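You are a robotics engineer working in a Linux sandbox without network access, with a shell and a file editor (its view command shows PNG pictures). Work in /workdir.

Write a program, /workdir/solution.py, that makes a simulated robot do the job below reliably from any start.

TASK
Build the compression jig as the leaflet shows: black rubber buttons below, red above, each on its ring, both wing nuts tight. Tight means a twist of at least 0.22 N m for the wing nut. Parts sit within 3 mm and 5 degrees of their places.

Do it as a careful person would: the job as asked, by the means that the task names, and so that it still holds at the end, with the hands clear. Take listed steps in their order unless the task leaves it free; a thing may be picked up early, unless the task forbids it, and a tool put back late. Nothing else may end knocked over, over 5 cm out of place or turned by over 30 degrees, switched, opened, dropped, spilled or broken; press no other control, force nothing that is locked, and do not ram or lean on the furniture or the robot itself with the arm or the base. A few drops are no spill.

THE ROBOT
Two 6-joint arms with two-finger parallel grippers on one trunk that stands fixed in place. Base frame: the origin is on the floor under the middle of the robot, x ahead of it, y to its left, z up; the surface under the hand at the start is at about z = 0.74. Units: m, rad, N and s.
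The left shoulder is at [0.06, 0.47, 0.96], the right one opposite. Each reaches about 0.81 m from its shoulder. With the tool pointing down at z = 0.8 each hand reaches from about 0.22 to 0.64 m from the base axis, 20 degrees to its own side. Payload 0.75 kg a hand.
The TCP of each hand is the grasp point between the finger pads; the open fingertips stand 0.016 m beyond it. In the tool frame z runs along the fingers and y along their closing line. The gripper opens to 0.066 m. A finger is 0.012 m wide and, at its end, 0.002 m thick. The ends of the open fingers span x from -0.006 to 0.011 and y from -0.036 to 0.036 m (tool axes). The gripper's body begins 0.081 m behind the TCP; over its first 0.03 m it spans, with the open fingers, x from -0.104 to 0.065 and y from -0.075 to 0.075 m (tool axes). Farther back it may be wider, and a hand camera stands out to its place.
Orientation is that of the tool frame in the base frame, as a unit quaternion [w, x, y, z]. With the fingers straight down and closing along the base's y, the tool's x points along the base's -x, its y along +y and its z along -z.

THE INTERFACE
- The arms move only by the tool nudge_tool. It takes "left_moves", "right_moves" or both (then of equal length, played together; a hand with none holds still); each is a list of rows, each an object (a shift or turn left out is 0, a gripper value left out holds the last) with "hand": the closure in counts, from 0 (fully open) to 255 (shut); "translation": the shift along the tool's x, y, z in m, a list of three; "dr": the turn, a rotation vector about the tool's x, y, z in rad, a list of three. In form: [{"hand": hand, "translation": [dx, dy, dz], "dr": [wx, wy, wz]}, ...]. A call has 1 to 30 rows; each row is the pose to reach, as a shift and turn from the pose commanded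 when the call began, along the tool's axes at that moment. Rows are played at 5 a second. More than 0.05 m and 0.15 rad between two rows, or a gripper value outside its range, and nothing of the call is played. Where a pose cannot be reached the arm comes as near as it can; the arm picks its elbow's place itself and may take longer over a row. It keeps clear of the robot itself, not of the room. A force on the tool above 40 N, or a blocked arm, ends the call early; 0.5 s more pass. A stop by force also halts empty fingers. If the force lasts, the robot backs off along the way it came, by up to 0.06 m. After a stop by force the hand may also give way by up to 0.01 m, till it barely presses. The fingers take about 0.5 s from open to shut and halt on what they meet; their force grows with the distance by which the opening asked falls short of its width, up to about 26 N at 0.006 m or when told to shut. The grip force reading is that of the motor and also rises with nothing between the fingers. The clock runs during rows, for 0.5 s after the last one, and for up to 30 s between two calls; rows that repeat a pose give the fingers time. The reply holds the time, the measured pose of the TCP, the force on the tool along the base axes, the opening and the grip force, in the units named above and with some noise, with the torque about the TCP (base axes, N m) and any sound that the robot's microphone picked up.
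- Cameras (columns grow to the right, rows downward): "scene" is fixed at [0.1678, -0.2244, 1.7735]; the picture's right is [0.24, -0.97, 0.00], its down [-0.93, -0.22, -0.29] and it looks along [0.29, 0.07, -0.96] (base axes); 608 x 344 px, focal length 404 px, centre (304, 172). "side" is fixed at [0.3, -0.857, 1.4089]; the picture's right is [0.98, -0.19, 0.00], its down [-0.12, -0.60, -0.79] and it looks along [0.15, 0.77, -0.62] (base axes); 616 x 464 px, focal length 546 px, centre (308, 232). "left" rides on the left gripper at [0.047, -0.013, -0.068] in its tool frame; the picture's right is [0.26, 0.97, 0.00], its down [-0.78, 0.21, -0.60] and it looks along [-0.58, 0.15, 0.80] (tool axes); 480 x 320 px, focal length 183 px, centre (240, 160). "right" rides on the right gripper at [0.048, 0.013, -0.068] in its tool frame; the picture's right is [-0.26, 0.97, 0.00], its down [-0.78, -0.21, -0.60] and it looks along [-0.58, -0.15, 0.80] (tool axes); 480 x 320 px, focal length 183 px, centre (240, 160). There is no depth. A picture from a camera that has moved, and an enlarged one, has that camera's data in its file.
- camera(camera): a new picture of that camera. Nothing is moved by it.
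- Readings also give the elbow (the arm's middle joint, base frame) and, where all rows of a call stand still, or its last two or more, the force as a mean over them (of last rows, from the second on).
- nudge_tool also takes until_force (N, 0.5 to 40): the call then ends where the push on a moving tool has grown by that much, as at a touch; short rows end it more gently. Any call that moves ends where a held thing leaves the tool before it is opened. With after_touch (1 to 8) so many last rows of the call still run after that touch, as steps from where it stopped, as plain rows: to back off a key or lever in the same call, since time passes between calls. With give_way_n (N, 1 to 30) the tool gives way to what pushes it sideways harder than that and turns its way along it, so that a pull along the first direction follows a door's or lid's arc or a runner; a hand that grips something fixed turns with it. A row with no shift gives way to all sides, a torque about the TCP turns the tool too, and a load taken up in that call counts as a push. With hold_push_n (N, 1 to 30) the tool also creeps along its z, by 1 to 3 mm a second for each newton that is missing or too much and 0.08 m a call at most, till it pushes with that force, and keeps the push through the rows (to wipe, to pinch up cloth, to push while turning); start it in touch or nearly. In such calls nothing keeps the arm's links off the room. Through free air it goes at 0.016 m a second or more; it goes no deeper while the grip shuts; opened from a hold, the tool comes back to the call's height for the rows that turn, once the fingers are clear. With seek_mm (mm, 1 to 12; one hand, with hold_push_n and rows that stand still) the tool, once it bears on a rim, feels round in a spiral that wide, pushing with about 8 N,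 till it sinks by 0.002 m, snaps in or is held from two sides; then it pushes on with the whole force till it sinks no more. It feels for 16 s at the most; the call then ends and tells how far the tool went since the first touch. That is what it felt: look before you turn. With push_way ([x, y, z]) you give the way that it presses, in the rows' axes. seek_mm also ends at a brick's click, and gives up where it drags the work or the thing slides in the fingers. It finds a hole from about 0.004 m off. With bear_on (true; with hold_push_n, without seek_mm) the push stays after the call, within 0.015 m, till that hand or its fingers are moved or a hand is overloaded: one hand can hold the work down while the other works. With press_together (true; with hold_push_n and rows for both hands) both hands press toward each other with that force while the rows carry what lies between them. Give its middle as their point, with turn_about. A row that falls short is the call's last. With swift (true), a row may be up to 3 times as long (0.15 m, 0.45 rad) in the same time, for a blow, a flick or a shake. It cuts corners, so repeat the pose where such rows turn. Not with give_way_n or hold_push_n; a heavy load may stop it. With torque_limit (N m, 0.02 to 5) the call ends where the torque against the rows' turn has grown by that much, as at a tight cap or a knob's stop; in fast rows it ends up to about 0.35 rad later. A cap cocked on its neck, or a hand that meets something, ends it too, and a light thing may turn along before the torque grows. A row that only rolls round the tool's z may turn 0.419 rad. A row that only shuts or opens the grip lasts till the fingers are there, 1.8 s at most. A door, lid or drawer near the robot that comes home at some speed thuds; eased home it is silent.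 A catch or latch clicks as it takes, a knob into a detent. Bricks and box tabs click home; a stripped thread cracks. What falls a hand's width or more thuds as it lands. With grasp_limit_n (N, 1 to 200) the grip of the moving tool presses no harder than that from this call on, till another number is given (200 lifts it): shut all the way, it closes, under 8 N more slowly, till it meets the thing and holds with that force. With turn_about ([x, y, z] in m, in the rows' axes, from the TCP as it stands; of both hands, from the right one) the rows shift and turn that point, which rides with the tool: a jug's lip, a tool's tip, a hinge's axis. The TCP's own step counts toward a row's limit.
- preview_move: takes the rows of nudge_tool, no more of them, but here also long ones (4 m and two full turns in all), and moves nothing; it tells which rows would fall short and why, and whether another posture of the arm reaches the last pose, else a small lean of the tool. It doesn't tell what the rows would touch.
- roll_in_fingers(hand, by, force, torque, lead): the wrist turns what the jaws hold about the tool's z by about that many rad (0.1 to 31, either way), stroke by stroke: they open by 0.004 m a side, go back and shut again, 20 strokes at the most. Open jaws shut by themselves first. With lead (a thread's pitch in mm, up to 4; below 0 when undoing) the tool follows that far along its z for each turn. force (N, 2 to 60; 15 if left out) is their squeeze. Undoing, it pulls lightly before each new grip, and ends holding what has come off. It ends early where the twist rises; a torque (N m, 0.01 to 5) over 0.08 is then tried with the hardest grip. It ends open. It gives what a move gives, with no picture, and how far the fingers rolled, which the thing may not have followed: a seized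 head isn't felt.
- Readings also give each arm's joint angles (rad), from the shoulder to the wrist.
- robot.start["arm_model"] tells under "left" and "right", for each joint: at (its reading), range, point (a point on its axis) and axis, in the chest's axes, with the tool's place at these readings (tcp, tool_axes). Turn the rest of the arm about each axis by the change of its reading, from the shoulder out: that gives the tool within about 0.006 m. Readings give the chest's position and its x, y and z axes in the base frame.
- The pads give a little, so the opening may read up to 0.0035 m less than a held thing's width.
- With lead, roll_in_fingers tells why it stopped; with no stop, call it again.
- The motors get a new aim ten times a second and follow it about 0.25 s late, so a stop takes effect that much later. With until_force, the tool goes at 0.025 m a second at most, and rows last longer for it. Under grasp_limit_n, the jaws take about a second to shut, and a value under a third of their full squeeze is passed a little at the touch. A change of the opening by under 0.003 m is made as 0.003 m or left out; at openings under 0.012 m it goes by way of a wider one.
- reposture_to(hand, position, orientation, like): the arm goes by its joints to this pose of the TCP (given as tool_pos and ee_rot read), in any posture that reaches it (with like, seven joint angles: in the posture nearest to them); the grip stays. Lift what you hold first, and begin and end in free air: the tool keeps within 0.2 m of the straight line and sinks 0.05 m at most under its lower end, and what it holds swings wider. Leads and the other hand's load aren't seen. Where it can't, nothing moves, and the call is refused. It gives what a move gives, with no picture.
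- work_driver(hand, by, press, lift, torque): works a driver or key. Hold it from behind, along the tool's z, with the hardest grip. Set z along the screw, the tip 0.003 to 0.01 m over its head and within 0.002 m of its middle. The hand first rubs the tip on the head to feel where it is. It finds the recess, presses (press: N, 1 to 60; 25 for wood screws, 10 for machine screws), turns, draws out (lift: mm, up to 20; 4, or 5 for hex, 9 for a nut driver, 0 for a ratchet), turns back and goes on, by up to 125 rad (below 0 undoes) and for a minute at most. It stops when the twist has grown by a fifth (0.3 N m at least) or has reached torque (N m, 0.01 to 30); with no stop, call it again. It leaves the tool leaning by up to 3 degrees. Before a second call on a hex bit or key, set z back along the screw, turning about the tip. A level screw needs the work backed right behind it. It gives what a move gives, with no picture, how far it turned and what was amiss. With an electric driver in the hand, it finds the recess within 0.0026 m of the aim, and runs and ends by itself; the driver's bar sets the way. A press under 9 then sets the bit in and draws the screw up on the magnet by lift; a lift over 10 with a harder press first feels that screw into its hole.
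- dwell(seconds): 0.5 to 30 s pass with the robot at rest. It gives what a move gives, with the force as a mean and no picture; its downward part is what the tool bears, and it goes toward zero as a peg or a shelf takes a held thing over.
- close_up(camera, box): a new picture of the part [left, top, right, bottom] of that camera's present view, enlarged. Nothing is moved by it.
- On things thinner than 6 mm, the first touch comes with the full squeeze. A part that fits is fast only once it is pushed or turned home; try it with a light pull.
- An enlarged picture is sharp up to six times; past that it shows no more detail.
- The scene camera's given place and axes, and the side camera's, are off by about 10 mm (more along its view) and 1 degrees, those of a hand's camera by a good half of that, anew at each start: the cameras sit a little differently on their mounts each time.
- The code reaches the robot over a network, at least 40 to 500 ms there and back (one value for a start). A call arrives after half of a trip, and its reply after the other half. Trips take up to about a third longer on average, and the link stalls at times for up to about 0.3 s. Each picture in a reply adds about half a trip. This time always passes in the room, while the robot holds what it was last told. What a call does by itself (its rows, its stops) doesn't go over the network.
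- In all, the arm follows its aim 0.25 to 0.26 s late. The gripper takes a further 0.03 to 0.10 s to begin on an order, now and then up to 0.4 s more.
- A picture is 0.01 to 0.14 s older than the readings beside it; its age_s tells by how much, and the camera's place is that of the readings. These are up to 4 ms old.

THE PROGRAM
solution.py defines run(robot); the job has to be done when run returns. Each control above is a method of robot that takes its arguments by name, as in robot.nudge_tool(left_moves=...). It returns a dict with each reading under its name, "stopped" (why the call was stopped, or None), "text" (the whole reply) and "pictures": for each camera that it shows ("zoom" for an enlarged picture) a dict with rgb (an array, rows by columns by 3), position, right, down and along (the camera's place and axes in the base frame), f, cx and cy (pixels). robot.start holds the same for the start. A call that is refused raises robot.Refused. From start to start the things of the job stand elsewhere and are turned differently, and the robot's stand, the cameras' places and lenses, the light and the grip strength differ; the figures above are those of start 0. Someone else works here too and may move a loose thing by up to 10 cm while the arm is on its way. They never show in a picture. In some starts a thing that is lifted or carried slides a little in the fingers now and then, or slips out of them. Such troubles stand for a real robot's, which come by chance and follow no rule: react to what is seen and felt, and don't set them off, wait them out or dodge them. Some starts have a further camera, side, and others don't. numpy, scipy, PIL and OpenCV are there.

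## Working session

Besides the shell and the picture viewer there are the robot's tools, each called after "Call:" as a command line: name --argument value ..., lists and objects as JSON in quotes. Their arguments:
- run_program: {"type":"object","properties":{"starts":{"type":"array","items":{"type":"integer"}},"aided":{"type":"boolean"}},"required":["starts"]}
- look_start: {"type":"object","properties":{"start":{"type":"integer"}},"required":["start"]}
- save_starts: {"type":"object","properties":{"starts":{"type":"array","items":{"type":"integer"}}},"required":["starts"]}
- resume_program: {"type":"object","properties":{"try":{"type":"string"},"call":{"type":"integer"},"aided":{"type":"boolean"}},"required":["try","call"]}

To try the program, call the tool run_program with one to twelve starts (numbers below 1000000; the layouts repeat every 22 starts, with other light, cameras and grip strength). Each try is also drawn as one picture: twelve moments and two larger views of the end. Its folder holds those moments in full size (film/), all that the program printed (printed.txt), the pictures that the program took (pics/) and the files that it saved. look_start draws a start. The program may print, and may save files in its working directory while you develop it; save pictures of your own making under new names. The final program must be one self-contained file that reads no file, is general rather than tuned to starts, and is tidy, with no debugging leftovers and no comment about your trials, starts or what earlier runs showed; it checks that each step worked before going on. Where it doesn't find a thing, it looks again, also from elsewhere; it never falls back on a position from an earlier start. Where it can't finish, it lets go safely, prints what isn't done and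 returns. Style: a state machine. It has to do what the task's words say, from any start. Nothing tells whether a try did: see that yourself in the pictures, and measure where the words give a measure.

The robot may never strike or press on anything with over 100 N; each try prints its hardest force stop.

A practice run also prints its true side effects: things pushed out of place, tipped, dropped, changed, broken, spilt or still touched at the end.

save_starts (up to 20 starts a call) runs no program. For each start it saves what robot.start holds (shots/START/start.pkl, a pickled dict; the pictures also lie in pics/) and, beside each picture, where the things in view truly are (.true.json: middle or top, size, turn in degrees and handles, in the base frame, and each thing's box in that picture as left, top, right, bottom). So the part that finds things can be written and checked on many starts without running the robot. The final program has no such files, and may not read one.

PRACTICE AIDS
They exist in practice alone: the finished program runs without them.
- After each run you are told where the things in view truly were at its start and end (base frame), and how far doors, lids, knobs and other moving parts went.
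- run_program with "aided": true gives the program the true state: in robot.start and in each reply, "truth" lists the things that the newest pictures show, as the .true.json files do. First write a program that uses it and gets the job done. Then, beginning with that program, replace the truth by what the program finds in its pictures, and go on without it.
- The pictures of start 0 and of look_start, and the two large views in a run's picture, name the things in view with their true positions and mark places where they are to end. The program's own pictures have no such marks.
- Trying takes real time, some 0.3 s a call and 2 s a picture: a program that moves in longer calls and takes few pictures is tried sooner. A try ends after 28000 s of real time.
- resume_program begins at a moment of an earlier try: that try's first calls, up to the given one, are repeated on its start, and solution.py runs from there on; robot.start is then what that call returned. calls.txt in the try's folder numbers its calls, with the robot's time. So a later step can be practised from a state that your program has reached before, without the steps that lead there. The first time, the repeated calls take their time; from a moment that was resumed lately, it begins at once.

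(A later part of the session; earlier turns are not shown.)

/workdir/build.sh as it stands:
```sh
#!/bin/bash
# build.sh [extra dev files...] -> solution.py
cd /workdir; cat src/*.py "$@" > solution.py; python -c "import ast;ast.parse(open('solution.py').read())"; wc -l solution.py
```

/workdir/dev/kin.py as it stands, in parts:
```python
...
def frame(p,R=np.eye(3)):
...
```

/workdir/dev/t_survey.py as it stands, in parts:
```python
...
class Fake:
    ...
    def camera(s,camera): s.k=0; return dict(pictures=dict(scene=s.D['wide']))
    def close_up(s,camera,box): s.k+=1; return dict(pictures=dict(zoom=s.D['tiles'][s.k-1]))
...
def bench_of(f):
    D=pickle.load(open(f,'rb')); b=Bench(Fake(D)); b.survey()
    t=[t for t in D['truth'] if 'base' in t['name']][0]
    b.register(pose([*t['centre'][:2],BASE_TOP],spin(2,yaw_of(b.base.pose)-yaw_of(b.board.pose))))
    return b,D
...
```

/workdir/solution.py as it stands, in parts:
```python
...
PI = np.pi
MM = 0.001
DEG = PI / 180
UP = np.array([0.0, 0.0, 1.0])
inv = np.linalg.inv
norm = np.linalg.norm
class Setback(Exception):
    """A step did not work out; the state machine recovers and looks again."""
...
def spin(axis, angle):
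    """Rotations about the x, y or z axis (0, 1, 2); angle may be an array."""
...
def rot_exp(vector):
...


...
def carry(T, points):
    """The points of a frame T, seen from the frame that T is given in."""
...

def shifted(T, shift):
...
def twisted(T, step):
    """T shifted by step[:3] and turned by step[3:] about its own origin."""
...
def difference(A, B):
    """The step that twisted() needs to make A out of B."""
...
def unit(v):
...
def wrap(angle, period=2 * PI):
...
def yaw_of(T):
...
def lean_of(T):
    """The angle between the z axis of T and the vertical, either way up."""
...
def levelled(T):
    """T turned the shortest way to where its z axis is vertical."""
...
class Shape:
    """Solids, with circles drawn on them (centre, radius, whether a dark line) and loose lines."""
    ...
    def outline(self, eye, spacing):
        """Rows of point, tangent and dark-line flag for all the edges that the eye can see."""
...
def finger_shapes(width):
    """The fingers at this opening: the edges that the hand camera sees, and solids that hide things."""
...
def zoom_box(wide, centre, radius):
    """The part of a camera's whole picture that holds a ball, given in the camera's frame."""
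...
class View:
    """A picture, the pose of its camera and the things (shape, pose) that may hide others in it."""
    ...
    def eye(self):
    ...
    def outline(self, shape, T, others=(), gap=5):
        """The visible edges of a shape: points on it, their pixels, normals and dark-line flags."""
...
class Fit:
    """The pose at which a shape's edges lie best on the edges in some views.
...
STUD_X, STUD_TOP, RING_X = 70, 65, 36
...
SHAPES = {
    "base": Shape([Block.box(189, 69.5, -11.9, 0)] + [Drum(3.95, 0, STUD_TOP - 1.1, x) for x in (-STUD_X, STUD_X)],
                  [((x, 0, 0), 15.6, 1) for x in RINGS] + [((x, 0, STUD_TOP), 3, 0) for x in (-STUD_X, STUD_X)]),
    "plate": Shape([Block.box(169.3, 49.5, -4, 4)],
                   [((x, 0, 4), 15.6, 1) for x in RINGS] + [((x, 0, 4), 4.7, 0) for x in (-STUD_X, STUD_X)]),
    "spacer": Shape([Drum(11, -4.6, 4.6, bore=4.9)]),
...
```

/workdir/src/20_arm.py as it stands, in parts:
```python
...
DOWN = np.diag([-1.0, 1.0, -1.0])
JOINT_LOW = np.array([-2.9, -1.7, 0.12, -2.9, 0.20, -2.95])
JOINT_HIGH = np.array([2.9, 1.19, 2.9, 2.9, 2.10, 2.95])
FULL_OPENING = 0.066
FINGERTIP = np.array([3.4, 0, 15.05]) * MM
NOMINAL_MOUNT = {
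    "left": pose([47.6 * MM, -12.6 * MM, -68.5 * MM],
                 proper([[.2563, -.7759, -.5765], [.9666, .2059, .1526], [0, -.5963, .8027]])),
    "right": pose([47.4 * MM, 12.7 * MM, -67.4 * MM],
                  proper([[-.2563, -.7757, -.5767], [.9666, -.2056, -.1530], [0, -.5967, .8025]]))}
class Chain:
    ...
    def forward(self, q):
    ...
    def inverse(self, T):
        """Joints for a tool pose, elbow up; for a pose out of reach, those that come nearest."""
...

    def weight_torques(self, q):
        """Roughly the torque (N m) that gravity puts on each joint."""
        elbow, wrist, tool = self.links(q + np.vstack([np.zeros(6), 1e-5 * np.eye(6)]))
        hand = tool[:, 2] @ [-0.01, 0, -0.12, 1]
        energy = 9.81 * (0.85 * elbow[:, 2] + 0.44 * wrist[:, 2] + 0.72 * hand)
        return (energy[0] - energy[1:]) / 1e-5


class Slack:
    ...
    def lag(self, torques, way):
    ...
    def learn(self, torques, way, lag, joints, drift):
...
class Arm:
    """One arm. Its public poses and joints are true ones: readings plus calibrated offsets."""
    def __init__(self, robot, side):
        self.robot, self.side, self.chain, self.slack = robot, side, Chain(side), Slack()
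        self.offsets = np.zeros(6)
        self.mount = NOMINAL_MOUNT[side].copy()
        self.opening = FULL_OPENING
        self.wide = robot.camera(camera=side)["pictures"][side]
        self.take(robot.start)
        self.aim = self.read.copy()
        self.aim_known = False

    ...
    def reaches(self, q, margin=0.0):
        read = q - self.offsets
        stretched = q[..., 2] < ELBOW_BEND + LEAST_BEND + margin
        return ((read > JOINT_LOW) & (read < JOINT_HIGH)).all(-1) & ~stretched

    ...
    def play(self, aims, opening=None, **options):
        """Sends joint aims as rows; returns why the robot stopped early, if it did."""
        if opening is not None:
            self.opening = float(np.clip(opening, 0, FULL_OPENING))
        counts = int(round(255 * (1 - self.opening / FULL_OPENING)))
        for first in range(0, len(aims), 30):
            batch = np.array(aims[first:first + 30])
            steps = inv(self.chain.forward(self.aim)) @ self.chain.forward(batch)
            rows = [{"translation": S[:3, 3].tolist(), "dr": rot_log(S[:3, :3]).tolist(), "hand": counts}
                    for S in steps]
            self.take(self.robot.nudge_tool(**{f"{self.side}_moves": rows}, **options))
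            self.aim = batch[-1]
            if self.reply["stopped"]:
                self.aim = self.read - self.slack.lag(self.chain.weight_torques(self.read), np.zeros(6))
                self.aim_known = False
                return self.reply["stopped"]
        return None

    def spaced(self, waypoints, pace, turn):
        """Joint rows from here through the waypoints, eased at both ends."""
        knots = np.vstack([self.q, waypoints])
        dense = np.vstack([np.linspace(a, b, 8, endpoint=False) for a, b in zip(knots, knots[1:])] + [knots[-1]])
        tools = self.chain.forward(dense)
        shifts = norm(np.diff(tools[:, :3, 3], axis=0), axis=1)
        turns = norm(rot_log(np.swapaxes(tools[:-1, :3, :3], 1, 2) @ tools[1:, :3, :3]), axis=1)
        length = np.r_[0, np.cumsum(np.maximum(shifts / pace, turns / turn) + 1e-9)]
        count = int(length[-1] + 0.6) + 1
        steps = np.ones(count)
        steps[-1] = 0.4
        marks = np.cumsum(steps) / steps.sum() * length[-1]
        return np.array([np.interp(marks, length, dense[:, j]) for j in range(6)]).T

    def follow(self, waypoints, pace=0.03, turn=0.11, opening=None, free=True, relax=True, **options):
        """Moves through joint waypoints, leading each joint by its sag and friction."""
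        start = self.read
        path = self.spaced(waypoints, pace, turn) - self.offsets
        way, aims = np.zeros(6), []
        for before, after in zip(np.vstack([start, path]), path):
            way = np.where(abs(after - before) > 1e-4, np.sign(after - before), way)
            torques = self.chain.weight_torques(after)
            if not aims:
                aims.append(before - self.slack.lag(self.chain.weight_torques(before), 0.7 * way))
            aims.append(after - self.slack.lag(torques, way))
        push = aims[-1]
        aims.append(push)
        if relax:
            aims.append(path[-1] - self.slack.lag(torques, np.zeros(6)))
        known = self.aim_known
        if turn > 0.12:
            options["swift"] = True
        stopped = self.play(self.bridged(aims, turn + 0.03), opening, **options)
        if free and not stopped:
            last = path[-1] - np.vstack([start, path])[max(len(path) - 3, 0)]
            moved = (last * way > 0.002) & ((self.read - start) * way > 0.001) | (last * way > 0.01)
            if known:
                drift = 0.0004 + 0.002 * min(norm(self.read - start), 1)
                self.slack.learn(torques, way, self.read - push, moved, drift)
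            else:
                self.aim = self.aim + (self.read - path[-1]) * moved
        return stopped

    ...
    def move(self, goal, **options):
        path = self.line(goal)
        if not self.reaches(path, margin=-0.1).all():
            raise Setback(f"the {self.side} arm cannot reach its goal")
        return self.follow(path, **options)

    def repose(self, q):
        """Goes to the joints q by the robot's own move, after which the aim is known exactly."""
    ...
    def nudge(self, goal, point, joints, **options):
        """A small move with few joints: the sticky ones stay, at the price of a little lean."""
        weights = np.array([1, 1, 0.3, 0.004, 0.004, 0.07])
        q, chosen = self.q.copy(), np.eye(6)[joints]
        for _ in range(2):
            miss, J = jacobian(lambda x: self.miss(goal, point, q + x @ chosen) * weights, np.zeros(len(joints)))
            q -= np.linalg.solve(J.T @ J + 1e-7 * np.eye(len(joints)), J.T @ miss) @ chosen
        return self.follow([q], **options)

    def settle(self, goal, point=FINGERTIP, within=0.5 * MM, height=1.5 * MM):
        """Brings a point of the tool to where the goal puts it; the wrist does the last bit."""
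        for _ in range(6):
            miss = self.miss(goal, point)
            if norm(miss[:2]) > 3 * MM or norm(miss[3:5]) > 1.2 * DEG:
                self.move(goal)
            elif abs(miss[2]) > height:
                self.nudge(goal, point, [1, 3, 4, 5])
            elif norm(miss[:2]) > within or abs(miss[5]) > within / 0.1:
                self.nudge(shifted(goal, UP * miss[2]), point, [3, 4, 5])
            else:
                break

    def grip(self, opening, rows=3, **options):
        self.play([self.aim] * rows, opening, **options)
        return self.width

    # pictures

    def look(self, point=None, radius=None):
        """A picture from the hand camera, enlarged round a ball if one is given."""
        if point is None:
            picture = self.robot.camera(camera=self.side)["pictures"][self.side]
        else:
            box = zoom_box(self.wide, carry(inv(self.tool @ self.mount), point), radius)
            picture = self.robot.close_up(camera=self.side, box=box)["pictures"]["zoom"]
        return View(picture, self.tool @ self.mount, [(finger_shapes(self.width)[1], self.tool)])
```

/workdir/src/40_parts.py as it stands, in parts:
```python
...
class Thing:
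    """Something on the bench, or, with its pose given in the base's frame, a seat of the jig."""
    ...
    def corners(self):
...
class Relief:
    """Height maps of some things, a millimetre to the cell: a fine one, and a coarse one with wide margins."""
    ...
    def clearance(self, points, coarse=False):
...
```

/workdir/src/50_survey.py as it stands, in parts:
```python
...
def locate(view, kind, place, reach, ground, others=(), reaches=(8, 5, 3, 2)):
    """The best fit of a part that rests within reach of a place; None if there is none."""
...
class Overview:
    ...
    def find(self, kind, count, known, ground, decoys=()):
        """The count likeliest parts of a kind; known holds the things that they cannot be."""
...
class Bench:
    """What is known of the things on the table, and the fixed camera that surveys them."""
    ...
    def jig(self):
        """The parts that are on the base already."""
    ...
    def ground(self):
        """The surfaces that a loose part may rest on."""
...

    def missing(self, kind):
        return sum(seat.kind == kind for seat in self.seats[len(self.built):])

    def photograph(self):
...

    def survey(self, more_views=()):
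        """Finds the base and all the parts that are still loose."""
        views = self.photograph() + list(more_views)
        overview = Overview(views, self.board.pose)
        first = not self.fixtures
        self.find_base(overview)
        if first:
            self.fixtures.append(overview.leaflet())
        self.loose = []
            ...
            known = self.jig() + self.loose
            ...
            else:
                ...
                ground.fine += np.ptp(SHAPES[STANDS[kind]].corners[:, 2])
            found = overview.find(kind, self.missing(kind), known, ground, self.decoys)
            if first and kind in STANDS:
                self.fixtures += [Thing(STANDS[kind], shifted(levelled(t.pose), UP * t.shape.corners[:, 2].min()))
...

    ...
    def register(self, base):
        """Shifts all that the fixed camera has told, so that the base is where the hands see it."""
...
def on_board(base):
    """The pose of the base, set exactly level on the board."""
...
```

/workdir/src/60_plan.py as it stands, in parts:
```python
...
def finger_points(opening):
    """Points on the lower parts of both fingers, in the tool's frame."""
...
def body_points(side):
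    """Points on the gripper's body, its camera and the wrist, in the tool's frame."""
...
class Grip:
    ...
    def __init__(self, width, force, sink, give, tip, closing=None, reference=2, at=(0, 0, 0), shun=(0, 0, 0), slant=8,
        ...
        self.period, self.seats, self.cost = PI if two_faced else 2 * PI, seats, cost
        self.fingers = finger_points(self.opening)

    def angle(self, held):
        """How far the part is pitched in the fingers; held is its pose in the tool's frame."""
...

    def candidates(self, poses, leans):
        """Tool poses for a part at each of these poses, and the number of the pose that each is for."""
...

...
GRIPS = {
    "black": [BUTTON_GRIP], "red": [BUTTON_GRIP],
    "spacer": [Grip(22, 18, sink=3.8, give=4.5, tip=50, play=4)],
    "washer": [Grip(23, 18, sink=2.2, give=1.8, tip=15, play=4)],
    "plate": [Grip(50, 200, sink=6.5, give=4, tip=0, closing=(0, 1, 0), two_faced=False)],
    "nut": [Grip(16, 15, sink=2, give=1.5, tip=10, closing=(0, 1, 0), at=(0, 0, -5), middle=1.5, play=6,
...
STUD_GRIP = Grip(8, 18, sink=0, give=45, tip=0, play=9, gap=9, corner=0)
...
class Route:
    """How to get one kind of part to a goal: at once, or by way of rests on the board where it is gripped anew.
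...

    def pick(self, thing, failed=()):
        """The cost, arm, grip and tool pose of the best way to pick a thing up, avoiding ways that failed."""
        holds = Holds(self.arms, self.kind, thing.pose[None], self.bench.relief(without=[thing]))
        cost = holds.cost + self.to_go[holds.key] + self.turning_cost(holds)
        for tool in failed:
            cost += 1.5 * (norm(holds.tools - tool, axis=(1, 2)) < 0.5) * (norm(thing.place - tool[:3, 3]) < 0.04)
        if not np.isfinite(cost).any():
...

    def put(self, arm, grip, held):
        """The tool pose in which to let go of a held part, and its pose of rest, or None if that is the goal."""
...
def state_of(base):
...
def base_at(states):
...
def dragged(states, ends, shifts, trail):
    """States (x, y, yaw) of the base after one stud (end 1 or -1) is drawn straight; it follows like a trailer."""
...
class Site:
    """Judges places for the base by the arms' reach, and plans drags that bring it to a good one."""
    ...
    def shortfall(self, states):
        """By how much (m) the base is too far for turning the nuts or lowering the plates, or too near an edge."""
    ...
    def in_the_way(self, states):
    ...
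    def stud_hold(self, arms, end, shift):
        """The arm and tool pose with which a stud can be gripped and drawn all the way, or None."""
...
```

```bash
cd /workdir; python - <<'E'
import re
def sub(f,a,b,n=1):
    s=open(f).read(); assert s.count(a)>=1,(f,a); open(f,'w').write(s.replace(a,b) if n==0 else s.replace(a,b,n))
f='src/20_arm.py'
sub(f,"JOINT_HIGH = np.array([2.9, 1.19,","JOINT_HIGH = np.array([2.9, 1.21,")
sub(f,'''    def weight_torques(self, q):
        """Roughly the torque (N m) that gravity puts on each joint."""''','''    def weight_torques(self, q, payload):
        """Roughly the torque (N m) that gravity puts on each joint."""''')
sub(f,"+ 0.72 * hand)","+ 0.72 * hand + payload * tool[:, 2, 3])")
sub(f,"        self.opening = FULL_OPENING\n","        self.opening, self.payload = FULL_OPENING, 0.0\n")
sub(f,'''                self.aim = self.read - self.slack.lag(self.chain.weight_torques(self.read), np.zeros(6))
                self.aim_known = False
''','''                self.aim, self.aim_known = self.read.copy(), False
''')
sub(f,"torques = self.chain.weight_torques(after)","torques = self.chain.weight_torques(after, self.payload)")
sub(f,"aims.append(before - self.slack.lag(self.chain.weight_torques(before), 0.7 * way))","aims.append(self.aim_for(before, 0.7 * way))")
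sub(f,"aims.append(after - self.slack.lag(torques, way))","aims.append(self.aim_for(after, way))")
sub(f,"aims.append(path[-1] - self.slack.lag(torques, np.zeros(6)))","aims.append(self.aim_for(path[-1]))")
sub(f,"            torques = self.chain.weight_torques(after, self.payload)\n","")
sub(f,"self.slack.learn(torques, way,","self.slack.learn(self.chain.weight_torques(path[-1], self.payload), way,")
sub(f,'''        read = q - self.offsets
        aim = read - self.slack.lag(self.chain.weight_torques(read), np.zeros(6))
''','''        aim = self.aim_for(q - self.offsets)
''')
sub(f,'''    def spaced(self''','''    def aim_for(self, read, way=np.zeros(6)):
        """The aim under which the joints come to these readings when they move that way."""
        return read - self.slack.lag(self.chain.weight_torques(read, self.payload), way)

    def spaced(self''')
sub(f,'''        if not self.reaches(path, margin=-0.1).all():
            raise Setback(f"the {self.side} arm cannot reach its goal")
        return self.follow(path, **options)
''','''        if norm(difference(self.chain.forward(self.limited(path[-1])), goal)[:3]) > 12 * MM:
            raise Setback(f"the {self.side} arm cannot reach its goal")
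        self.go(self.limited(path), **options)

    def limited(self, q):
        """The joints q, unwound to the side where the arm is now and kept within their ranges."""
        path = np.unwrap(np.vstack([self.q, q]), axis=0)[1:].reshape(np.shape(q))
        return np.clip(path - self.offsets, JOINT_LOW - 0.08, JOINT_HIGH + 0.08 * (np.arange(6) != 1)) + self.offsets

    def go(self, waypoints, **options):
        """Like follow, for moves that nothing should stop."""
        stopped = self.follow(waypoints, **options)
        if stopped:
            raise Setback(f"the {self.side} arm was stopped: {stopped}")

    def travel(self, goal, relief, cloud, margin, **options):
        """Goes along a line in joint space, raised so that a cloud of points on the hand clears the relief."""
        if not self.aim_known:
            self.repose(self.q)
        end = self.chain.inverse(goal)
        line = np.linspace(self.q, end, int(abs(end - self.q).max() / 0.03) + 3)
        tools = self.chain.forward(line)
        points = carry(tools, cloud)
        clear = relief.clearance(points, coarse=True)
        near_ends = [max(clear[k], 4 * MM) + norm(points - points[k], axis=-1).max(1) / 3 for k in (0, -1)]
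        lift = np.maximum(np.minimum(margin, np.minimum(*near_ends)) - clear, 0)
        way = np.r_[0, np.cumsum(norm(np.diff(points, axis=0), axis=-1).max(1))]
        lift = (lift - np.maximum(abs(way - way[:, None]) - 25 * MM, 0)).max(1)
        lift = np.minimum(np.maximum.accumulate(lift), np.maximum.accumulate(lift[::-1])[::-1])
        raised = line + wrap(self.chain.inverse(shifted(tools, lift[:, None] * UP)) - line)
        self.go(self.limited(np.vstack([raised, end])), **options)
''')
sub(f,"        return self.follow([q], **options)","        self.go([self.limited(q)], **options)")
sub(f,'''    def look(self, point=None, radius=None):
        """A picture from the hand camera, enlarged round a ball if one is given."""
        if point is None:
            picture = self.robot.camera(camera=self.side)["pictures"][self.side]
        else:
            box = zoom_box(self.wide, carry(inv(self.tool @ self.mount), point), radius)
            picture = self.robot.close_up(camera=self.side, box=box)["pictures"]["zoom"]
        return View(picture, self.tool @ self.mount, [(finger_shapes(self.width)[1], self.tool)])''','''    def look(self, point, radius, tool=None):
        """A picture from the hand camera, enlarged round a ball, in the frame where the tool has this pose."""
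        tool = self.tool if tool is None else tool
        box = zoom_box(self.wide, carry(inv(tool @ self.mount), point), radius)
        picture = self.robot.close_up(camera=self.side, box=box)["pictures"]["zoom"]
        return View(picture, tool @ self.mount, [(finger_shapes(self.width)[1], tool)])''')
f='src/50_survey.py'
sub(f,'''    def missing(self, kind):
        return sum(seat.kind == kind for seat in self.seats[len(self.built):])
''','''    def open_seats(self):
        return [seat for seat in self.seats if seat not in self.built]

    def missing(self, kind):
        return sum(seat.kind == kind for seat in self.open_seats())
''')
f='src/60_plan.py'
sub(f,'''    def candidates(self, poses, leans):''','''    def settled(self, held):
        """The pose in the tool's frame to which the shutting fingers bring a part."""
        if self.closing is None:
            now, then = held[:3, 2], unit(held[:3, 2] * [1, 0, 1])
        else:
            now = unit(held[:3, :3] @ self.closing)
            then = np.array([0, np.sign(now[1]), 0])
        turned = rot_exp(np.cross(now, then)) @ held[:3, :3]
        return pose(carry(held, self.at) * [1, 0, 1] - turned @ self.at, turned)

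    def candidates(self, poses, leans):''')
E
cat > src/70_sight.py <<'E'


# ---------------------------------------------------------------- seeing with the hands

def viewpoints(arm, target, relief, room):
    """Tool poses from which the hand camera looks at a point with room to spare, the easiest first."""
    turns = np.array([R @ spin(1, lean * DEG) @ spin(0, roll * DEG) @ DOWN
                      for R in headings(20) for lean in (-45, -30, -15, 0, 15, 30) for roll in (-18, 0, 18)])
    ways = turns @ arm.mount[:3, :3] @ unit(np.array([0, -0.12, 1]))
    tools = np.vstack([pose(target - distance * ways - turns @ arm.mount[:3, 3], turns)[ways[:, 2] < -0.6]
                       for distance in (0.2, 0.235, 0.28)])
    q = arm.chain.inverse(tools)
    hand = np.vstack([finger_points(FULL_OPENING), body_points(arm.side)])
    good = (arm.reaches(q, 0.15) & (abs(q[:, 3]) < 1.1) & (abs(q[:, 5]) < 2.2)
            & (relief.clearance(carry(tools, hand), coarse=True) > room))
    eyes = carry(tools[good], arm.mount[None, :3, 3])[:, 0] - target
    cost = norm(eyes, axis=1) / 0.1 - 2 * unit(eyes)[:, 2] + 0.3 * abs(q[good] - arm.q)[:, 3:].sum(1)
    return tools[good][cost.argsort()]


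def best_fit(view, shape, guesses, reach, spread, others=(), anchor=None, reaches=(8, 5, 3, 2)):
    """Searches a view round some guessed poses, and fits the shape at the likeliest ones."""
    found = view.search(shape, guesses, reach, others, level=False)[:3]
    fits = [Fit([(view, shape, others)], T, spread, anchor, reaches) for T in [T for _, T in found] or guesses[:1]]
    return max(fits, key=lambda fit: fit.trust)


def fit_mount(arm):
    """Finds where the hand camera sits, from where it sees the fingers at three openings."""
    sights, tip = [], pose(FINGERTIP)
    for opening in (36 * MM, 50 * MM, FULL_OPENING):
        lines = finger_shapes(arm.grip(opening, rows=2))[0].lines
        picture = arm.robot.close_up(camera=arm.side, box=[135, 75, 360, 225])["pictures"]["zoom"]
        sights.append((View(picture, NOMINAL_MOUNT[arm.side]),
                       Shape([], lines=[(a - FINGERTIP, b - FINGERTIP) for a, b in lines]), ()))
    view, shape, _ = sights[1]
    guesses = [shifted(tip, view.camera[:3, 2] * depth * MM) for depth in range(-12, 13, 3)]
    fits = [Fit(sights, T, [0.01] * 3 + [0.012] * 3, tip, reaches=(10, 6, 4, 3, 2, 2))
            for _, T in view.search(shape, guesses, 18 * MM, level=False, shrink=2)[:3]]
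    fit = max(fits, key=lambda fit: fit.trust)
    if fit.trust > 0.7:
        arm.mount = tip @ inv(fit.pose) @ NOMINAL_MOUNT[arm.side]
    return fit.trust > 0.7


class Calibration:
    """Finds the offsets of the arms' joints, and the true place of the base, from views of the base."""

    JOINT_SPREAD = [0.02, 0.02, 0.02, 0.05, 0.05, 0.05]
    MOUNT_SPREAD = [0.5 * MM] * 3 + [0.5 * DEG] * 3
    VIEW_SPREAD = [0.6 * MM] * 3 + [0.3 * DEG] * 3

    def __init__(self, arms, base):
        self.arms, self.base, self.surveyed = arms, base, state_of(base)
        self.mounts, self.sightings = {}, []
        self.spread = np.r_[15 * MM, 15 * MM, 2 * DEG, (self.JOINT_SPREAD + self.MOUNT_SPREAD) * len(arms)]
        self.solution = np.zeros(len(self.spread))

    def readings(self, arm):
        return [read for seer, read, _ in self.sightings if seer is arm]

    def next_view(self, arm, relief, tried):
        """The easiest view at first, and then the one whose joints are least like those tried before."""
        tools = viewpoints(arm, carry(self.base, UP * 15 * MM), relief, (35 if self.readings(arm) else 50) * MM)[:250]
        if not len(tools):
            raise Setback(f"the {arm.side} hand cannot get a view of the base")
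        if not tried:
            return tools[0]
        apart = norm((arm.chain.inverse(tools)[:, None] - tried) * [1, 2, 1.5, 1.3, 1.5, 0.6], axis=-1).min(1)
        return tools[apart.argmax()]

    def add_view(self, arm):
        known = len(self.readings(arm))
        view = arm.look(carry(self.base, UP * 15 * MM), 0.11 if known else 0.15)
        guesses = [twisted(self.base, np.r_[view.camera[:3, 2] * depth * MM, 0, 0, yaw * DEG])
                   for depth in (-14, 0, 14) for yaw in range(-9, 10, 3)]
        fit = best_fit(view, SHAPES["base"], guesses, 0.03 if known else 0.06, [0.02] * 3 + [0.1] * 3,
                       reaches=(14, 10, 6, 4, 3, 2, 2))
        if fit.trust > 0.65:
            self.mounts.setdefault(arm, arm.mount)
            self.sightings.append((arm, arm.read, inv(view.camera) @ fit.pose))
            self.solution = least_squares(self.misses, self.solution, loss="soft_l1", f_scale=2).x
            self.base, settings = self.unpack(self.solution)
            for seer, (offsets, mount) in settings.items():
                seer.offsets, seer.mount = offsets, mount

    def unpack(self, solution):
        values, settings = solution * self.spread, {}
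        for arm, own in zip(self.arms, values[3:].reshape(-1, 12)):
            if arm in self.mounts:
                settings[arm] = own[:6], twisted(pose(FINGERTIP), own[6:]) @ pose(-FINGERTIP) @ self.mounts[arm]
        return base_at(self.surveyed + values[:3]), settings

    def misses(self, solution):
        base, settings = self.unpack(solution)
        seen = [arm.chain.forward(read + settings[arm][0]) @ settings[arm][1] @ T for arm, read, T in self.sightings]
        return np.concatenate([solution] + [difference(T, base) / self.VIEW_SPREAD for T in seen])


class Load:
    """A part in a hand; held is its pose in the tool's frame."""

    def __init__(self, arm, grip, thing):
        self.arm, self.grip, self.kind, self.shape = arm, grip, thing.kind, thing.shape
        self.held = grip.settled(inv(arm.tool) @ thing.pose)

    @property
    def pose(self):
        return self.arm.tool @ self.held

    @property
    def foot(self):
        """The middle of the part's underside, in the tool's frame."""
        heights = self.shape.corners[:, 2]
        return carry(self.held, UP * (heights.min() if self.pose[2, 2] > 0 else heights.max()))

    def points(self):
        low, high = self.shape.corners.min(0), self.shape.corners.max(0)
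        grid = np.meshgrid(np.linspace(low[0], high[0], 15), np.linspace(low[1], high[1], 5), [low[2], high[2]])
        return carry(self.held, np.stack(grid, -1).reshape(-1, 3) if self.kind == "plate" else self.shape.corners)

    def is_held(self):
        return -5.5 * MM < self.arm.width - self.grip.width < 3.5 * MM

    def sight(self):
        """Sees how the part lies between the fingers, where it may have slid or swung."""
        if not self.is_held():
            raise Setback(f"the {self.kind} is not in the fingers as it should be")
        view = self.arm.look(self.held[:3, 3], self.shape.radius + 7 * MM, pose())
        swings = (0, -4, 4, -9, 9) if self.kind == "plate" else (0, -12, 12, -25, 25)
        guesses = [twisted(self.held, np.r_[0, 0, 0, 0, swing * DEG, 0]) for swing in swings]
        if self.kind == "nut":
            guesses = [T @ pose(R=R) for T in guesses for R in spin(2, np.array([0, -15, 15]) * DEG)]
        spread = [3 * MM, 0.7 * MM, 2 * MM] + ([0.2] * 3 if self.kind == "nut" else [0.06, 0.3, 0.06])
        fit = best_fit(view, self.shape, guesses, 6 * MM, spread, anchor=self.held, reaches=(12, 8, 5, 3, 2, 2))
        if fit.trust > 0.45:
            self.held = fit.pose
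        return fit.trust > 0.45

    def tool_for(self, base, seat, planned):
        """The tool pose near the planned one that sets the part upright on a seat, given in the base's frame."""
        part = levelled(inv(base) @ planned @ self.held)
        if self.kind == "plate":
            part = twisted(part, np.r_[0, 0, 0, 0, 0, -wrap(yaw_of(part), PI)])
        return base @ pose(seat, part[:3, :3]) @ inv(self.held)
E
cat > src/80_build.py <<'E'


# ---------------------------------------------------------------- the state machine

HOVER = 45 * MM
PLATE_MASS = 0.5
MOST_SETBACKS = 30
BUTTON_TOLERANCE = 1.7 * MM
THREAD_START, NUT_SEAT = 53 * MM, 45 * MM
FEELING_OFFSETS = np.array([(0, 0), (0, 0), (1.3, 0), (-1.3, 0), (0, 1.3), (0, -1.3), (2.4, 0), (-2.4, 0)]) * MM


class Builder:
    """The state machine. Each state does one step, checks it and returns the next state.

    survey -> calibrate -> choose;  choose -> drag | fetch | search | finish;  fetch -> deliver;
    deliver -> set_down | seat;  seat -> screw | inspect;  drag, set_down, screw, inspect -> choose.
    A setback in any state leads to recover and a new survey, and too many of them to give_up.
    """

    def __init__(self, robot):
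        self.robot, self.bench = robot, Bench(robot)
        self.arms = [Arm(robot, side) for side in ("left", "right")]
        self.chance = np.random.default_rng(0)
        self.parked, self.calibrated = set(), False
        self.route = self.wanted = self.load = self.planned = self.pull = None
        self.failed_holds, self.setbacks, self.drags, self.regrasps, self.searches = [], 0, 0, 0, 0

    def run(self):
        state = self.survey
        while state:
            try:
                state = state()
            except (Setback, self.robot.Refused) as setback:
                print(f"setback in {state.__name__}: {setback}")
                self.setbacks += 1
                state = self.recover if self.setbacks <= MOST_SETBACKS else self.give_up

    # moving about

    def cloud(self, arm):
        carried = [self.load.points()] if self.load and self.load.arm is arm else []
        return np.vstack([finger_points(arm.width), body_points(arm.side)] + carried)

    def travel(self, arm, goal, opening=None):
        """Takes a hand to a pose over the bench, with the other one out of the way."""
        for other in self.arms:
            if other is not arm:
                self.park(other)
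        self.parked.discard(arm)
        self.fly(arm, goal, opening)

    def fly(self, arm, goal, opening=None):
        relief = self.bench.relief() if self.bench.base else Relief([Thing("beam", pose())])
        speed = dict(pace=0.022, turn=0.11) if self.load and self.load.arm is arm else dict(pace=0.035, turn=0.22)
        arm.travel(goal, relief, self.cloud(arm), (22 if self.calibrated else 50) * MM, opening=opening, **speed)

    def park(self, arm):
        if arm not in self.parked:
            side = -arm.chain.sign
            park = pose([0.22, 0.66 * side, 0.95], spin(2, 50 * DEG * side) @ DOWN)
            if self.load and self.load.arm is arm:
                park[:3, :3] = spin(2, arm.chain.sign * (arm.chain.inverse(park)[0] - arm.q[0])) @ arm.tool[:3, :3]
            self.fly(arm, park)
            self.parked.add(arm)

    def rise(self, arm, by, **options):
        goal = shifted(arm.tool, UP * by)
        arm.go(arm.limited(arm.line(goal)), **options)

    def let_go(self, rise):
        """Opens the fingers just clear of the load and draws them up."""
        arm, grip = self.load.arm, self.load.grip
        self.load, arm.payload = None, 0.0
        arm.play([arm.aim_for(arm.read)] * 3, max(grip.opening, arm.width + 6 * MM))
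        self.rise(arm, rise, pace=0.014)

    # looking

    def sight_base(self, arm, reach=10 * MM):
        """The pose of the base as this hand sees it from where it is."""
        base = self.bench.base
        view = arm.look(carry(base.pose, UP * 20 * MM), 0.1)
        others = [(thing.shape, thing.pose) for thing in self.bench.jig()]
        if self.load and self.load.arm is arm:
            others.append((self.load.shape, self.load.pose))
        spread = [5 * MM, 5 * MM, 3 * MM, 1.5 * DEG, 1.5 * DEG, 3 * DEG]
        fit = Fit([(view, base.shape, others)], base.pose, spread, reaches=(8, 5, 3, 2, 2))
        if fit.trust < 0.75:
            turns = np.arange(-5, 6) * reach / 0.4
            guesses = [twisted(base.pose, np.r_[0, 0, 0, 0, 0, turn]) for turn in turns]
            fit = max(fit, best_fit(view, base.shape, guesses, reach, spread, others), key=lambda fit: fit.trust)
        if fit.trust < 0.5 or abs(fit.pose[2, 3] - BASE_TOP) > 7 * MM:
            raise Setback("the base is not where it was")
        base.pose = on_board(fit.pose)
        return fit.pose

    def sight_loose(self, arm, thing):
        """Updates the pose of a loose part from the hand camera."""
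        large = thing.kind == "plate"
        view = arm.look(thing.place, thing.shape.radius + 16 * MM)
        others = [(t.shape, t.pose) for t in [self.bench.base] + self.bench.jig() + self.bench.loose
                  if t is not thing and norm(t.place - thing.place) < 0.2]
        fit = locate(view, thing.kind, thing.place, (20 if large else 12) * MM, self.bench.ground(), others,
                     reaches=(10, 6, 4, 3, 2))
        if not fit or fit.trust < 0.55:
            self.bench.decoys.append(thing.place.copy())
            raise Setback(f"the {thing.kind} is not where it was")
        thing.pose = fit.pose

    def sight_seated(self, arm, base, seat):
        """How far the part on a seat is from its place, and its pose; None if it is not to be seen there."""
        place = carry(base, seat.place)
        view = arm.look(place, seat.shape.radius + 10 * MM)
        others = [(s.shape, base @ s.pose) for s in self.bench.built if s is not seat] + [(SHAPES["base"], base)]
        guesses = [base @ seat.pose @ pose(R=R) for R in (headings(12, 180) if seat.kind == "nut" else [np.eye(3)])]
        spread = [4 * MM, 4 * MM, 0.7 * MM, DEG, DEG, 0.2]
        fit = best_fit(view, seat.shape, guesses, (7 if seat.kind in BUTTONS else 2) * MM, spread, others)
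        return Thing(seat.kind, fit.pose) if fit.trust > 0.5 else None

    # states

    def survey(self):
        for arm in self.arms:
            self.park(arm)
        self.bench.survey(self.load)
        if not self.calibrated:
            return self.calibrate
        return self.deliver if self.load else self.choose

    def calibrate(self):
        calibration = Calibration(self.arms, self.bench.base.pose)
        for arm in self.arms:
            tried, mounted = [], False
            while len(calibration.readings(arm)) < 6:
                if len(tried) == 12:
                    raise Setback(f"the {arm.side} hand does not see the base")
                self.travel(arm, calibration.next_view(arm, self.bench.relief(), tried))
                tried.append(arm.q)
                mounted = mounted or fit_mount(arm)
                if mounted:
                    calibration.add_view(arm)
                    self.bench.register(calibration.base)
        self.calibrated = True
        return self.choose

    def choose(self):
        """Decides what comes next: sliding the base within reach, clearing its way, or the next part."""
        seats = self.bench.open_seats()
        if not seats:
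            return self.finish
        site = Site(self.arms, self.bench)
        if site.shortfall(site.start) > (8 * MM if self.bench.built or self.drags > 4 else 0) and self.drags < 9:
            return self.plan_drag(site)
        kind = seats[0].kind
        self.wanted = [thing for thing in self.bench.loose if thing.kind == kind]
        if not self.wanted:
            return self.search
        self.route = Route(self.arms, self.bench, kind, self.bench.base.pose @ seats[0].pose, self.chance)
        return self.fetch

    def plan_drag(self, site):
        for ends, shifts, states in site.plans(self.chance):
            hold = site.stud_hold(self.arms, ends[0], shifts[0])
            self.wanted = site.in_the_way(states)[:1]
            if self.wanted:
                self.route = Route(self.arms, self.bench, self.wanted[0].kind, None, self.chance,
                                   [Thing("base", base_at(state)) for state in states])
                if np.isfinite(self.route.pick(self.wanted[0])[0]):
                    return self.fetch
            elif hold:
                self.pull = (*hold, ends[0], shifts[0])
                return self.drag
        self.drags += 1
        raise Setback("no way is found to slide the base within reach")

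    def drag(self):
        """Takes the base by a stud and slides it over the board."""
        arm, tool, end, shift = self.pull
        base, stud = self.bench.base, [end * STUD_X * MM, 0, 0]
        self.drags += 1
        expected = carry(base.pose, stud)
        self.travel(arm, shifted(tool, UP * 75 * MM), STUD_GRIP.opening)
        self.sight_base(arm)
        tool = shifted(tool, carry(base.pose, stud) - expected)
        arm.settle(shifted(tool, UP * 75 * MM), within=2.5 * MM, height=6 * MM)
        arm.move(tool, pace=0.014)
        arm.settle(tool, within=1.5 * MM, height=3 * MM)
        if not 3 * MM < arm.shut(STUD_GRIP.force) < 12 * MM:
            raise Setback("the stud is not between the fingers")
        start = arm.tool
        arm.move(shifted(start, np.r_[shift + 6 * MM * unit(shift), 0]), pace=0.006, free=False)
        arm.play([arm.aim_for(arm.read)] * 2)
        arm.grip(STUD_GRIP.opening)
        state = state_of(base.pose)
        base.pose = base_at(dragged(state, end, (arm.tool - start)[:2, 3], Site.TRAILS[0]))
        self.rise(arm, 75 * MM, pace=0.014)
        self.sight_base(arm, 40 * MM)
        return self.choose

    def fetch(self):
        """Looks at a wanted part from close by and picks it up."""
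        seen = None
        for _ in range(5):
            plans = [(*self.route.pick(thing, self.failed_holds, seen), thing) for thing in self.wanted]
            cost, arm, grip, tool, thing = min(plans, key=lambda plan: plan[0])
            if not np.isfinite(cost):
                if seen is not None:
                    raise Setback(f"no way is found to pick up the {thing.kind}")
                arm = min(self.arms, key=lambda arm: norm(arm.chain.shoulder - thing.place))
                views = viewpoints(arm, thing.place, self.bench.relief(), 25 * MM)
                if not len(views):
                    raise Setback(f"the {thing.kind} is out of reach")
                self.travel(arm, views[0])
            else:
                step = difference(shifted(tool, UP * HOVER), arm.tool)
                if seen is arm and norm(step[:3]) < 20 * MM and norm(step[3:]) < 22 * DEG:
                    break
                self.travel(arm, shifted(tool, UP * HOVER), grip.opening)
            self.sight_loose(arm, thing)
            seen, self.wanted = arm, [thing]
        else:
            raise Setback(f"no way is found to pick up the {thing.kind}")
        self.failed_holds.append(tool)
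        self.take(arm, grip, tool, thing)
        self.failed_holds.pop()
        return self.deliver

    def take(self, arm, grip, tool, thing):
        over = thing.corners[:, 2].max() + 4 * MM - carry(tool, grip.fingers)[:, 2].min()
        arm.move(shifted(tool, UP * over), pace=0.014, opening=grip.opening)
        arm.settle(shifted(tool, UP * over), within=1.2 * MM, height=3 * MM)
        arm.move(shifted(tool, -UP * grip.press), pace=0.006, free=not grip.press)
        if not grip.press:
            arm.settle(tool, within=1.3 * MM, height=1.0 * MM, tries=2)
        if arm.miss(tool, FINGERTIP)[2] > 3.5 * MM:
            raise Setback(f"the fingers do not get down to the {thing.kind}")
        arm.shut(grip.force)
        load = Load(arm, grip, thing)
        if not load.is_held():
            raise Setback(f"the fingers have missed the {thing.kind}")
        self.load, arm.payload = load, PLATE_MASS * (thing.kind == "plate")
        self.bench.loose.remove(thing)
        self.rise(arm, 35 * MM, pace=0.01)
        load.sight()

    def deliver(self):
        """Decides whether the load goes to its seat, or down on the board to be gripped anew."""
        load = self.load
        self.planned, self.rest = self.route.put(load.arm, load.grip, load.held)
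        return self.seat if self.rest is None else self.set_down

    def set_down(self):
        load, arm = self.load, self.load.arm
        self.regrasps += 1
        self.travel(arm, shifted(self.planned, UP * 30 * MM))
        load.sight()
        part = self.planned @ load.held
        lowest = min(carry(part, load.shape.corners)[:, 2].min(), carry(self.planned, load.grip.fingers)[:, 2].min())
        tool = shifted(self.planned, np.r_[(self.rest - part)[:2, 3], BOARD_TOP - lowest])
        arm.move(shifted(tool, UP * 6 * MM), pace=0.012)
        arm.move(shifted(tool, -UP * MM), pace=0.003, free=False)
        if arm.miss(tool, FINGERTIP)[2] > 1.5 * MM:
            arm.nudge(shifted(tool, -UP * MM), FINGERTIP, [1, 3, 4, 5], free=False)
        thing = Thing(load.kind, pose([*load.pose[:2, 3], self.rest[2, 3]], self.rest[:3, :3]))
        self.bench.loose.append(thing)
        self.let_go(HOVER)
        self.sight_loose(arm, thing)
        if self.regrasps % 8 == 0:
            raise Setback(f"the {thing.kind} does not come to lie as it should")
        if self.route.goal is None:
            return self.choose
        self.wanted = [thing]
        return self.fetch

    def seat(self):
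        """Lowers the load onto its ring, or over its stud and down to its seat."""
        load, arm, seat = self.load, self.load.arm, self.bench.open_seats()[0]
        on_ring = seat.kind in BUTTONS
        over_stud = 0 if on_ring else STUD_TOP * MM - seat.corners[:, 2].min()
        lookout = shifted(self.planned, UP * (over_stud + (35 if on_ring else 22) * MM))
        if seat.kind == "plate":
            aside = self.bench.base.pose[:3, 1]
            lookout = shifted(lookout, 55 * MM * aside * np.sign(aside @ (arm.chain.shoulder - lookout[:3, 3])))
        self.travel(arm, lookout)
        load.sight()
        base = self.sight_base(arm)

        def tool_at(height, offset=(0, 0)):
            sideways = inv(base)[:3, :3] @ self.planned[:3, :2] @ offset * [1, 1, 0]
            return load.tool_for(base, seat.place + UP * height + sideways, self.planned)

        if seat.kind == "plate":
            arm.move(tool_at(over_stud + 16 * MM), pace=0.012)
        for offset in FEELING_OFFSETS * (not on_ring):
            arm.move(tool_at(over_stud + 5 * MM, offset), pace=0.01)
            if not load.sight():
                raise Setback(f"the {seat.kind} is not to be seen in the fingers")
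            arm.settle(tool_at(over_stud + 4 * MM, offset), load.foot, within=0.5 * MM, height=2 * MM)
            arm.move(tool_at(over_stud - (1.5 if on_ring else 8) * MM, offset), pace=0.003, free=False)
            load.sight()
            miss = carry(inv(base), load.pose[:3, 3]) - seat.place
            if on_ring and norm(miss[:2]) < 1.2 * MM and miss[2] < 2.5 * MM:
                break
            if not on_ring and miss[2] < over_stud - 3.5 * MM and norm(miss[:2]) < 3.5 * MM:
                break
        else:
            raise Setback(f"the {seat.kind} does not go to its place")
        if seat.kind == "nut":
            arm.move(tool_at(THREAD_START - NUT_SEAT - 4 * MM), pace=0.004, free=False)
            self.load = None
            self.bench.built.append(seat)
            self.screwing = load, seat, base
            return self.screw
        if not on_ring:
            arm.move(tool_at(-2 * MM), pace=0.006, free=False)
        self.let_go(over_stud + (45 if on_ring else 20) * MM)
        self.bench.built.append(seat)
        self.inspector = arm
        return self.inspect

    def inspect(self):
        """Checks the part that was set last, and its neighbours if it is a button; strays count as loose again."""
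        arm, last = self.inspector, self.bench.built[-1]
        base = self.sight_base(arm)
        for seat in [s for s in self.bench.built if s.kind == last.kind] if last.kind in BUTTONS else [last]:
            thing = self.sight_seated(arm, base, seat)
            if thing is None and seat is last:
                self.bench.built.remove(seat)
                raise Setback(f"the {seat.kind} is not to be seen on its seat")
            if thing and seat.kind in BUTTONS and norm((carry(inv(base), thing.place) - seat.place)[:2]) > BUTTON_TOLERANCE:
                self.bench.built.remove(seat)
                self.bench.loose.append(thing)
        self.regrasps = 0
        return self.choose

    def screw(self):
        return None

    def search(self):
        raise Setback("a part is not found")

    def recover(self):
        """Gets both hands clear, keeping a load that is still held."""
        if self.load and not self.load.is_held():
            self.load.arm.payload, self.load = 0.0, None
        for arm in self.arms:
            if arm not in self.parked:
                if not (self.load and self.load.arm is arm):
                    arm.grip(max(arm.opening, arm.width + 10 * MM))
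                self.rise(arm, np.clip(0.87 - arm.tool[2, 3], 5 * MM, 90 * MM), pace=0.012)
        return self.survey

    def finish(self):
        for arm in self.arms:
            self.park(arm)
        print("the jig is built and both wing nuts are tight")

    def give_up(self):
        print("not done:", ", ".join(seat.kind for seat in self.bench.open_seats()))


def run(robot):
    Builder(robot).run()
E
python - <<'E'
def sub(f,a,b,n=1):
    s=open(f).read(); assert s.count(a)>=1,(f,a); open(f,'w').write(s.replace(a,b) if n==0 else s.replace(a,b,n))
f='/workdir/src/20_arm.py'
sub(f,"within=0.5 * MM, height=1.5 * MM):","within=0.5 * MM, height=1.5 * MM, tries=6):")
sub(f,"        for _ in range(6):\n            miss = self.miss(goal, point)","        for _ in range(tries):\n            miss = self.miss(goal, point)")
sub(f,'''    # pictures
''','''    def shut(self, force):
        """Shuts the fingers with this force, and returns their opening once they have come to rest."""
        width = self.grip(0, 1, grasp_limit_n=force)
        for _ in range(4):
            if width - self.grip(0, 1) < 0.4 * MM:
                break
            width = self.width
        return self.width

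    # pictures
''')
f='/workdir/src/60_plan.py'
sub(f,"        self.fingers = finger_points(self.opening)\n","        self.fingers, self.press = finger_points(self.opening), 5 * MM * (gap < 0)\n")
sub(f,'''    def pick(self, thing, failed=()):
        """The cost, arm, grip and tool pose of the best way to pick a thing up, avoiding ways that failed."""''','''    def pick(self, thing, failed=(), ready=None):
        """The cost, arm, grip and tool pose of the best way to pick a thing up.

        Ways that failed are avoided, and those near the pose of an arm that stands ready are preferred.
        """''')
sub(f,'''        for tool in failed:
''','''        if ready:
            near = norm(holds.tools[:, :3, :3] - ready.tool[:3, :3], axis=(1, 2)) < 0.5
            cost -= 0.7 * near * (holds.arm == self.arms.index(ready))
        for tool in failed:
''')
f='/workdir/src/50_survey.py'
sub(f,'''    def survey(self, more_views=()):
        """Finds the base and all the parts that are still loose."""''','''    def survey(self, load, more_views=()):
        """Finds the base and all the parts that are still loose, except the load of a hand."""''')
sub(f,"            found = overview.find(kind, self.missing(kind), known, ground, self.decoys)\n","            count = self.missing(kind) - bool(load and load.kind == kind)\n            found = overview.find(kind, count, known, ground, self.decoys)\n")
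E
sed -i 's/b.survey()/b.survey(None)/' dev/t_survey.py
cat > dev/trace.py <<'E'


# ================= dev trace =================
import pickle, time, traceback
np.set_printoptions(precision=1, suppress=True, linewidth=200)
KIND = dict(brass='spacer', thick='washer', red='red', black='black', wing='nut', pressure='plate', compression='base')
G = dict(t=0.0, calls=0, truth=[], n=0, builder=None)
class Tap:
    def __init__(s, r): s.r = r; s.Refused = r.Refused; s.start = r.start
    def __getattr__(s, name):
        f = getattr(s.r, name)
        def g(**k):
            out = f(**k); G['calls'] += 1; G['t'] = out.get('time', G['t'])
            if out.get('pictures'): G['truth'] = out.get('truth') or []
            if out.get('stopped'): say('  STOP', name, out['stopped'])
            if 'sound' in out.get('text', '').lower() or 'thud' in out.get('text', ''): say('  SOUND', [l for l in out['text'].split('\n') if 'ound' in l or 'thud' in l])
            if 'short' in out.get('text', ''): say('  SHORT', [l[:200] for l in out['text'].split('\n') if 'short' in l])
            return out
        return g
LOG = open('trace.txt', 'a')
def say(*a): print('%4.0f #%d' % (G['t'], G['calls']), *a, file=LOG, flush=True)
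def err(kind, T):
    c = [t for t in G['truth'] if KIND.get(t['name'].split()[0]) == kind]
    if not c: return ''
    t = min(c, key=lambda t: norm(T[:3, 3] - t['centre'])); e = (T[:3, 3] - t['centre']) * 1e3
    if kind == 'base': return 'err%s yaw%.1f' % (e[:2], wrap(yaw_of(T) / DEG - t['yaw'], 90))
    return 'err%s tilt%.0f/%.0f' % (e, lean_of(T) / DEG, min(t['tilt'], 180 - t['tilt'])) if norm(e) < 40 else 'notruth'
def shot(name, v, items, others=()):
    im = v.rgb.copy(); G['n'] += 1
    for (shape, T), c in zip(items, [(255, 0, 0), (0, 200, 0), (0, 0, 255)] * 9):
        for u in v.outline(shape, T, others, gap=6)[1]: im[int(u[1] + .5):int(u[1] + 2.5), int(u[0] + .5):int(u[0] + 2.5)] = c
    cv2.imwrite('s%04d_%s.jpg' % (G['calls'], name), im[..., ::-1])
    VIEWS.append((G['calls'], name, v.camera, v.f, v.centre, [(T) for _, T in items], G['truth']))
VIEWS = []
def name_of(shape): return ([k for k, s in SHAPES.items() if s is shape] + ['x'])[0]
def wrapf(owner, name, after=None, before=None):
    f = owner[name] if isinstance(owner, dict) else getattr(owner, name)
    def g(*a, **k):
        if before: before(*a, **k)
        out = f(*a, **k)
        if after: after(out, *a, **k)
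        return out
    g.__name__ = name
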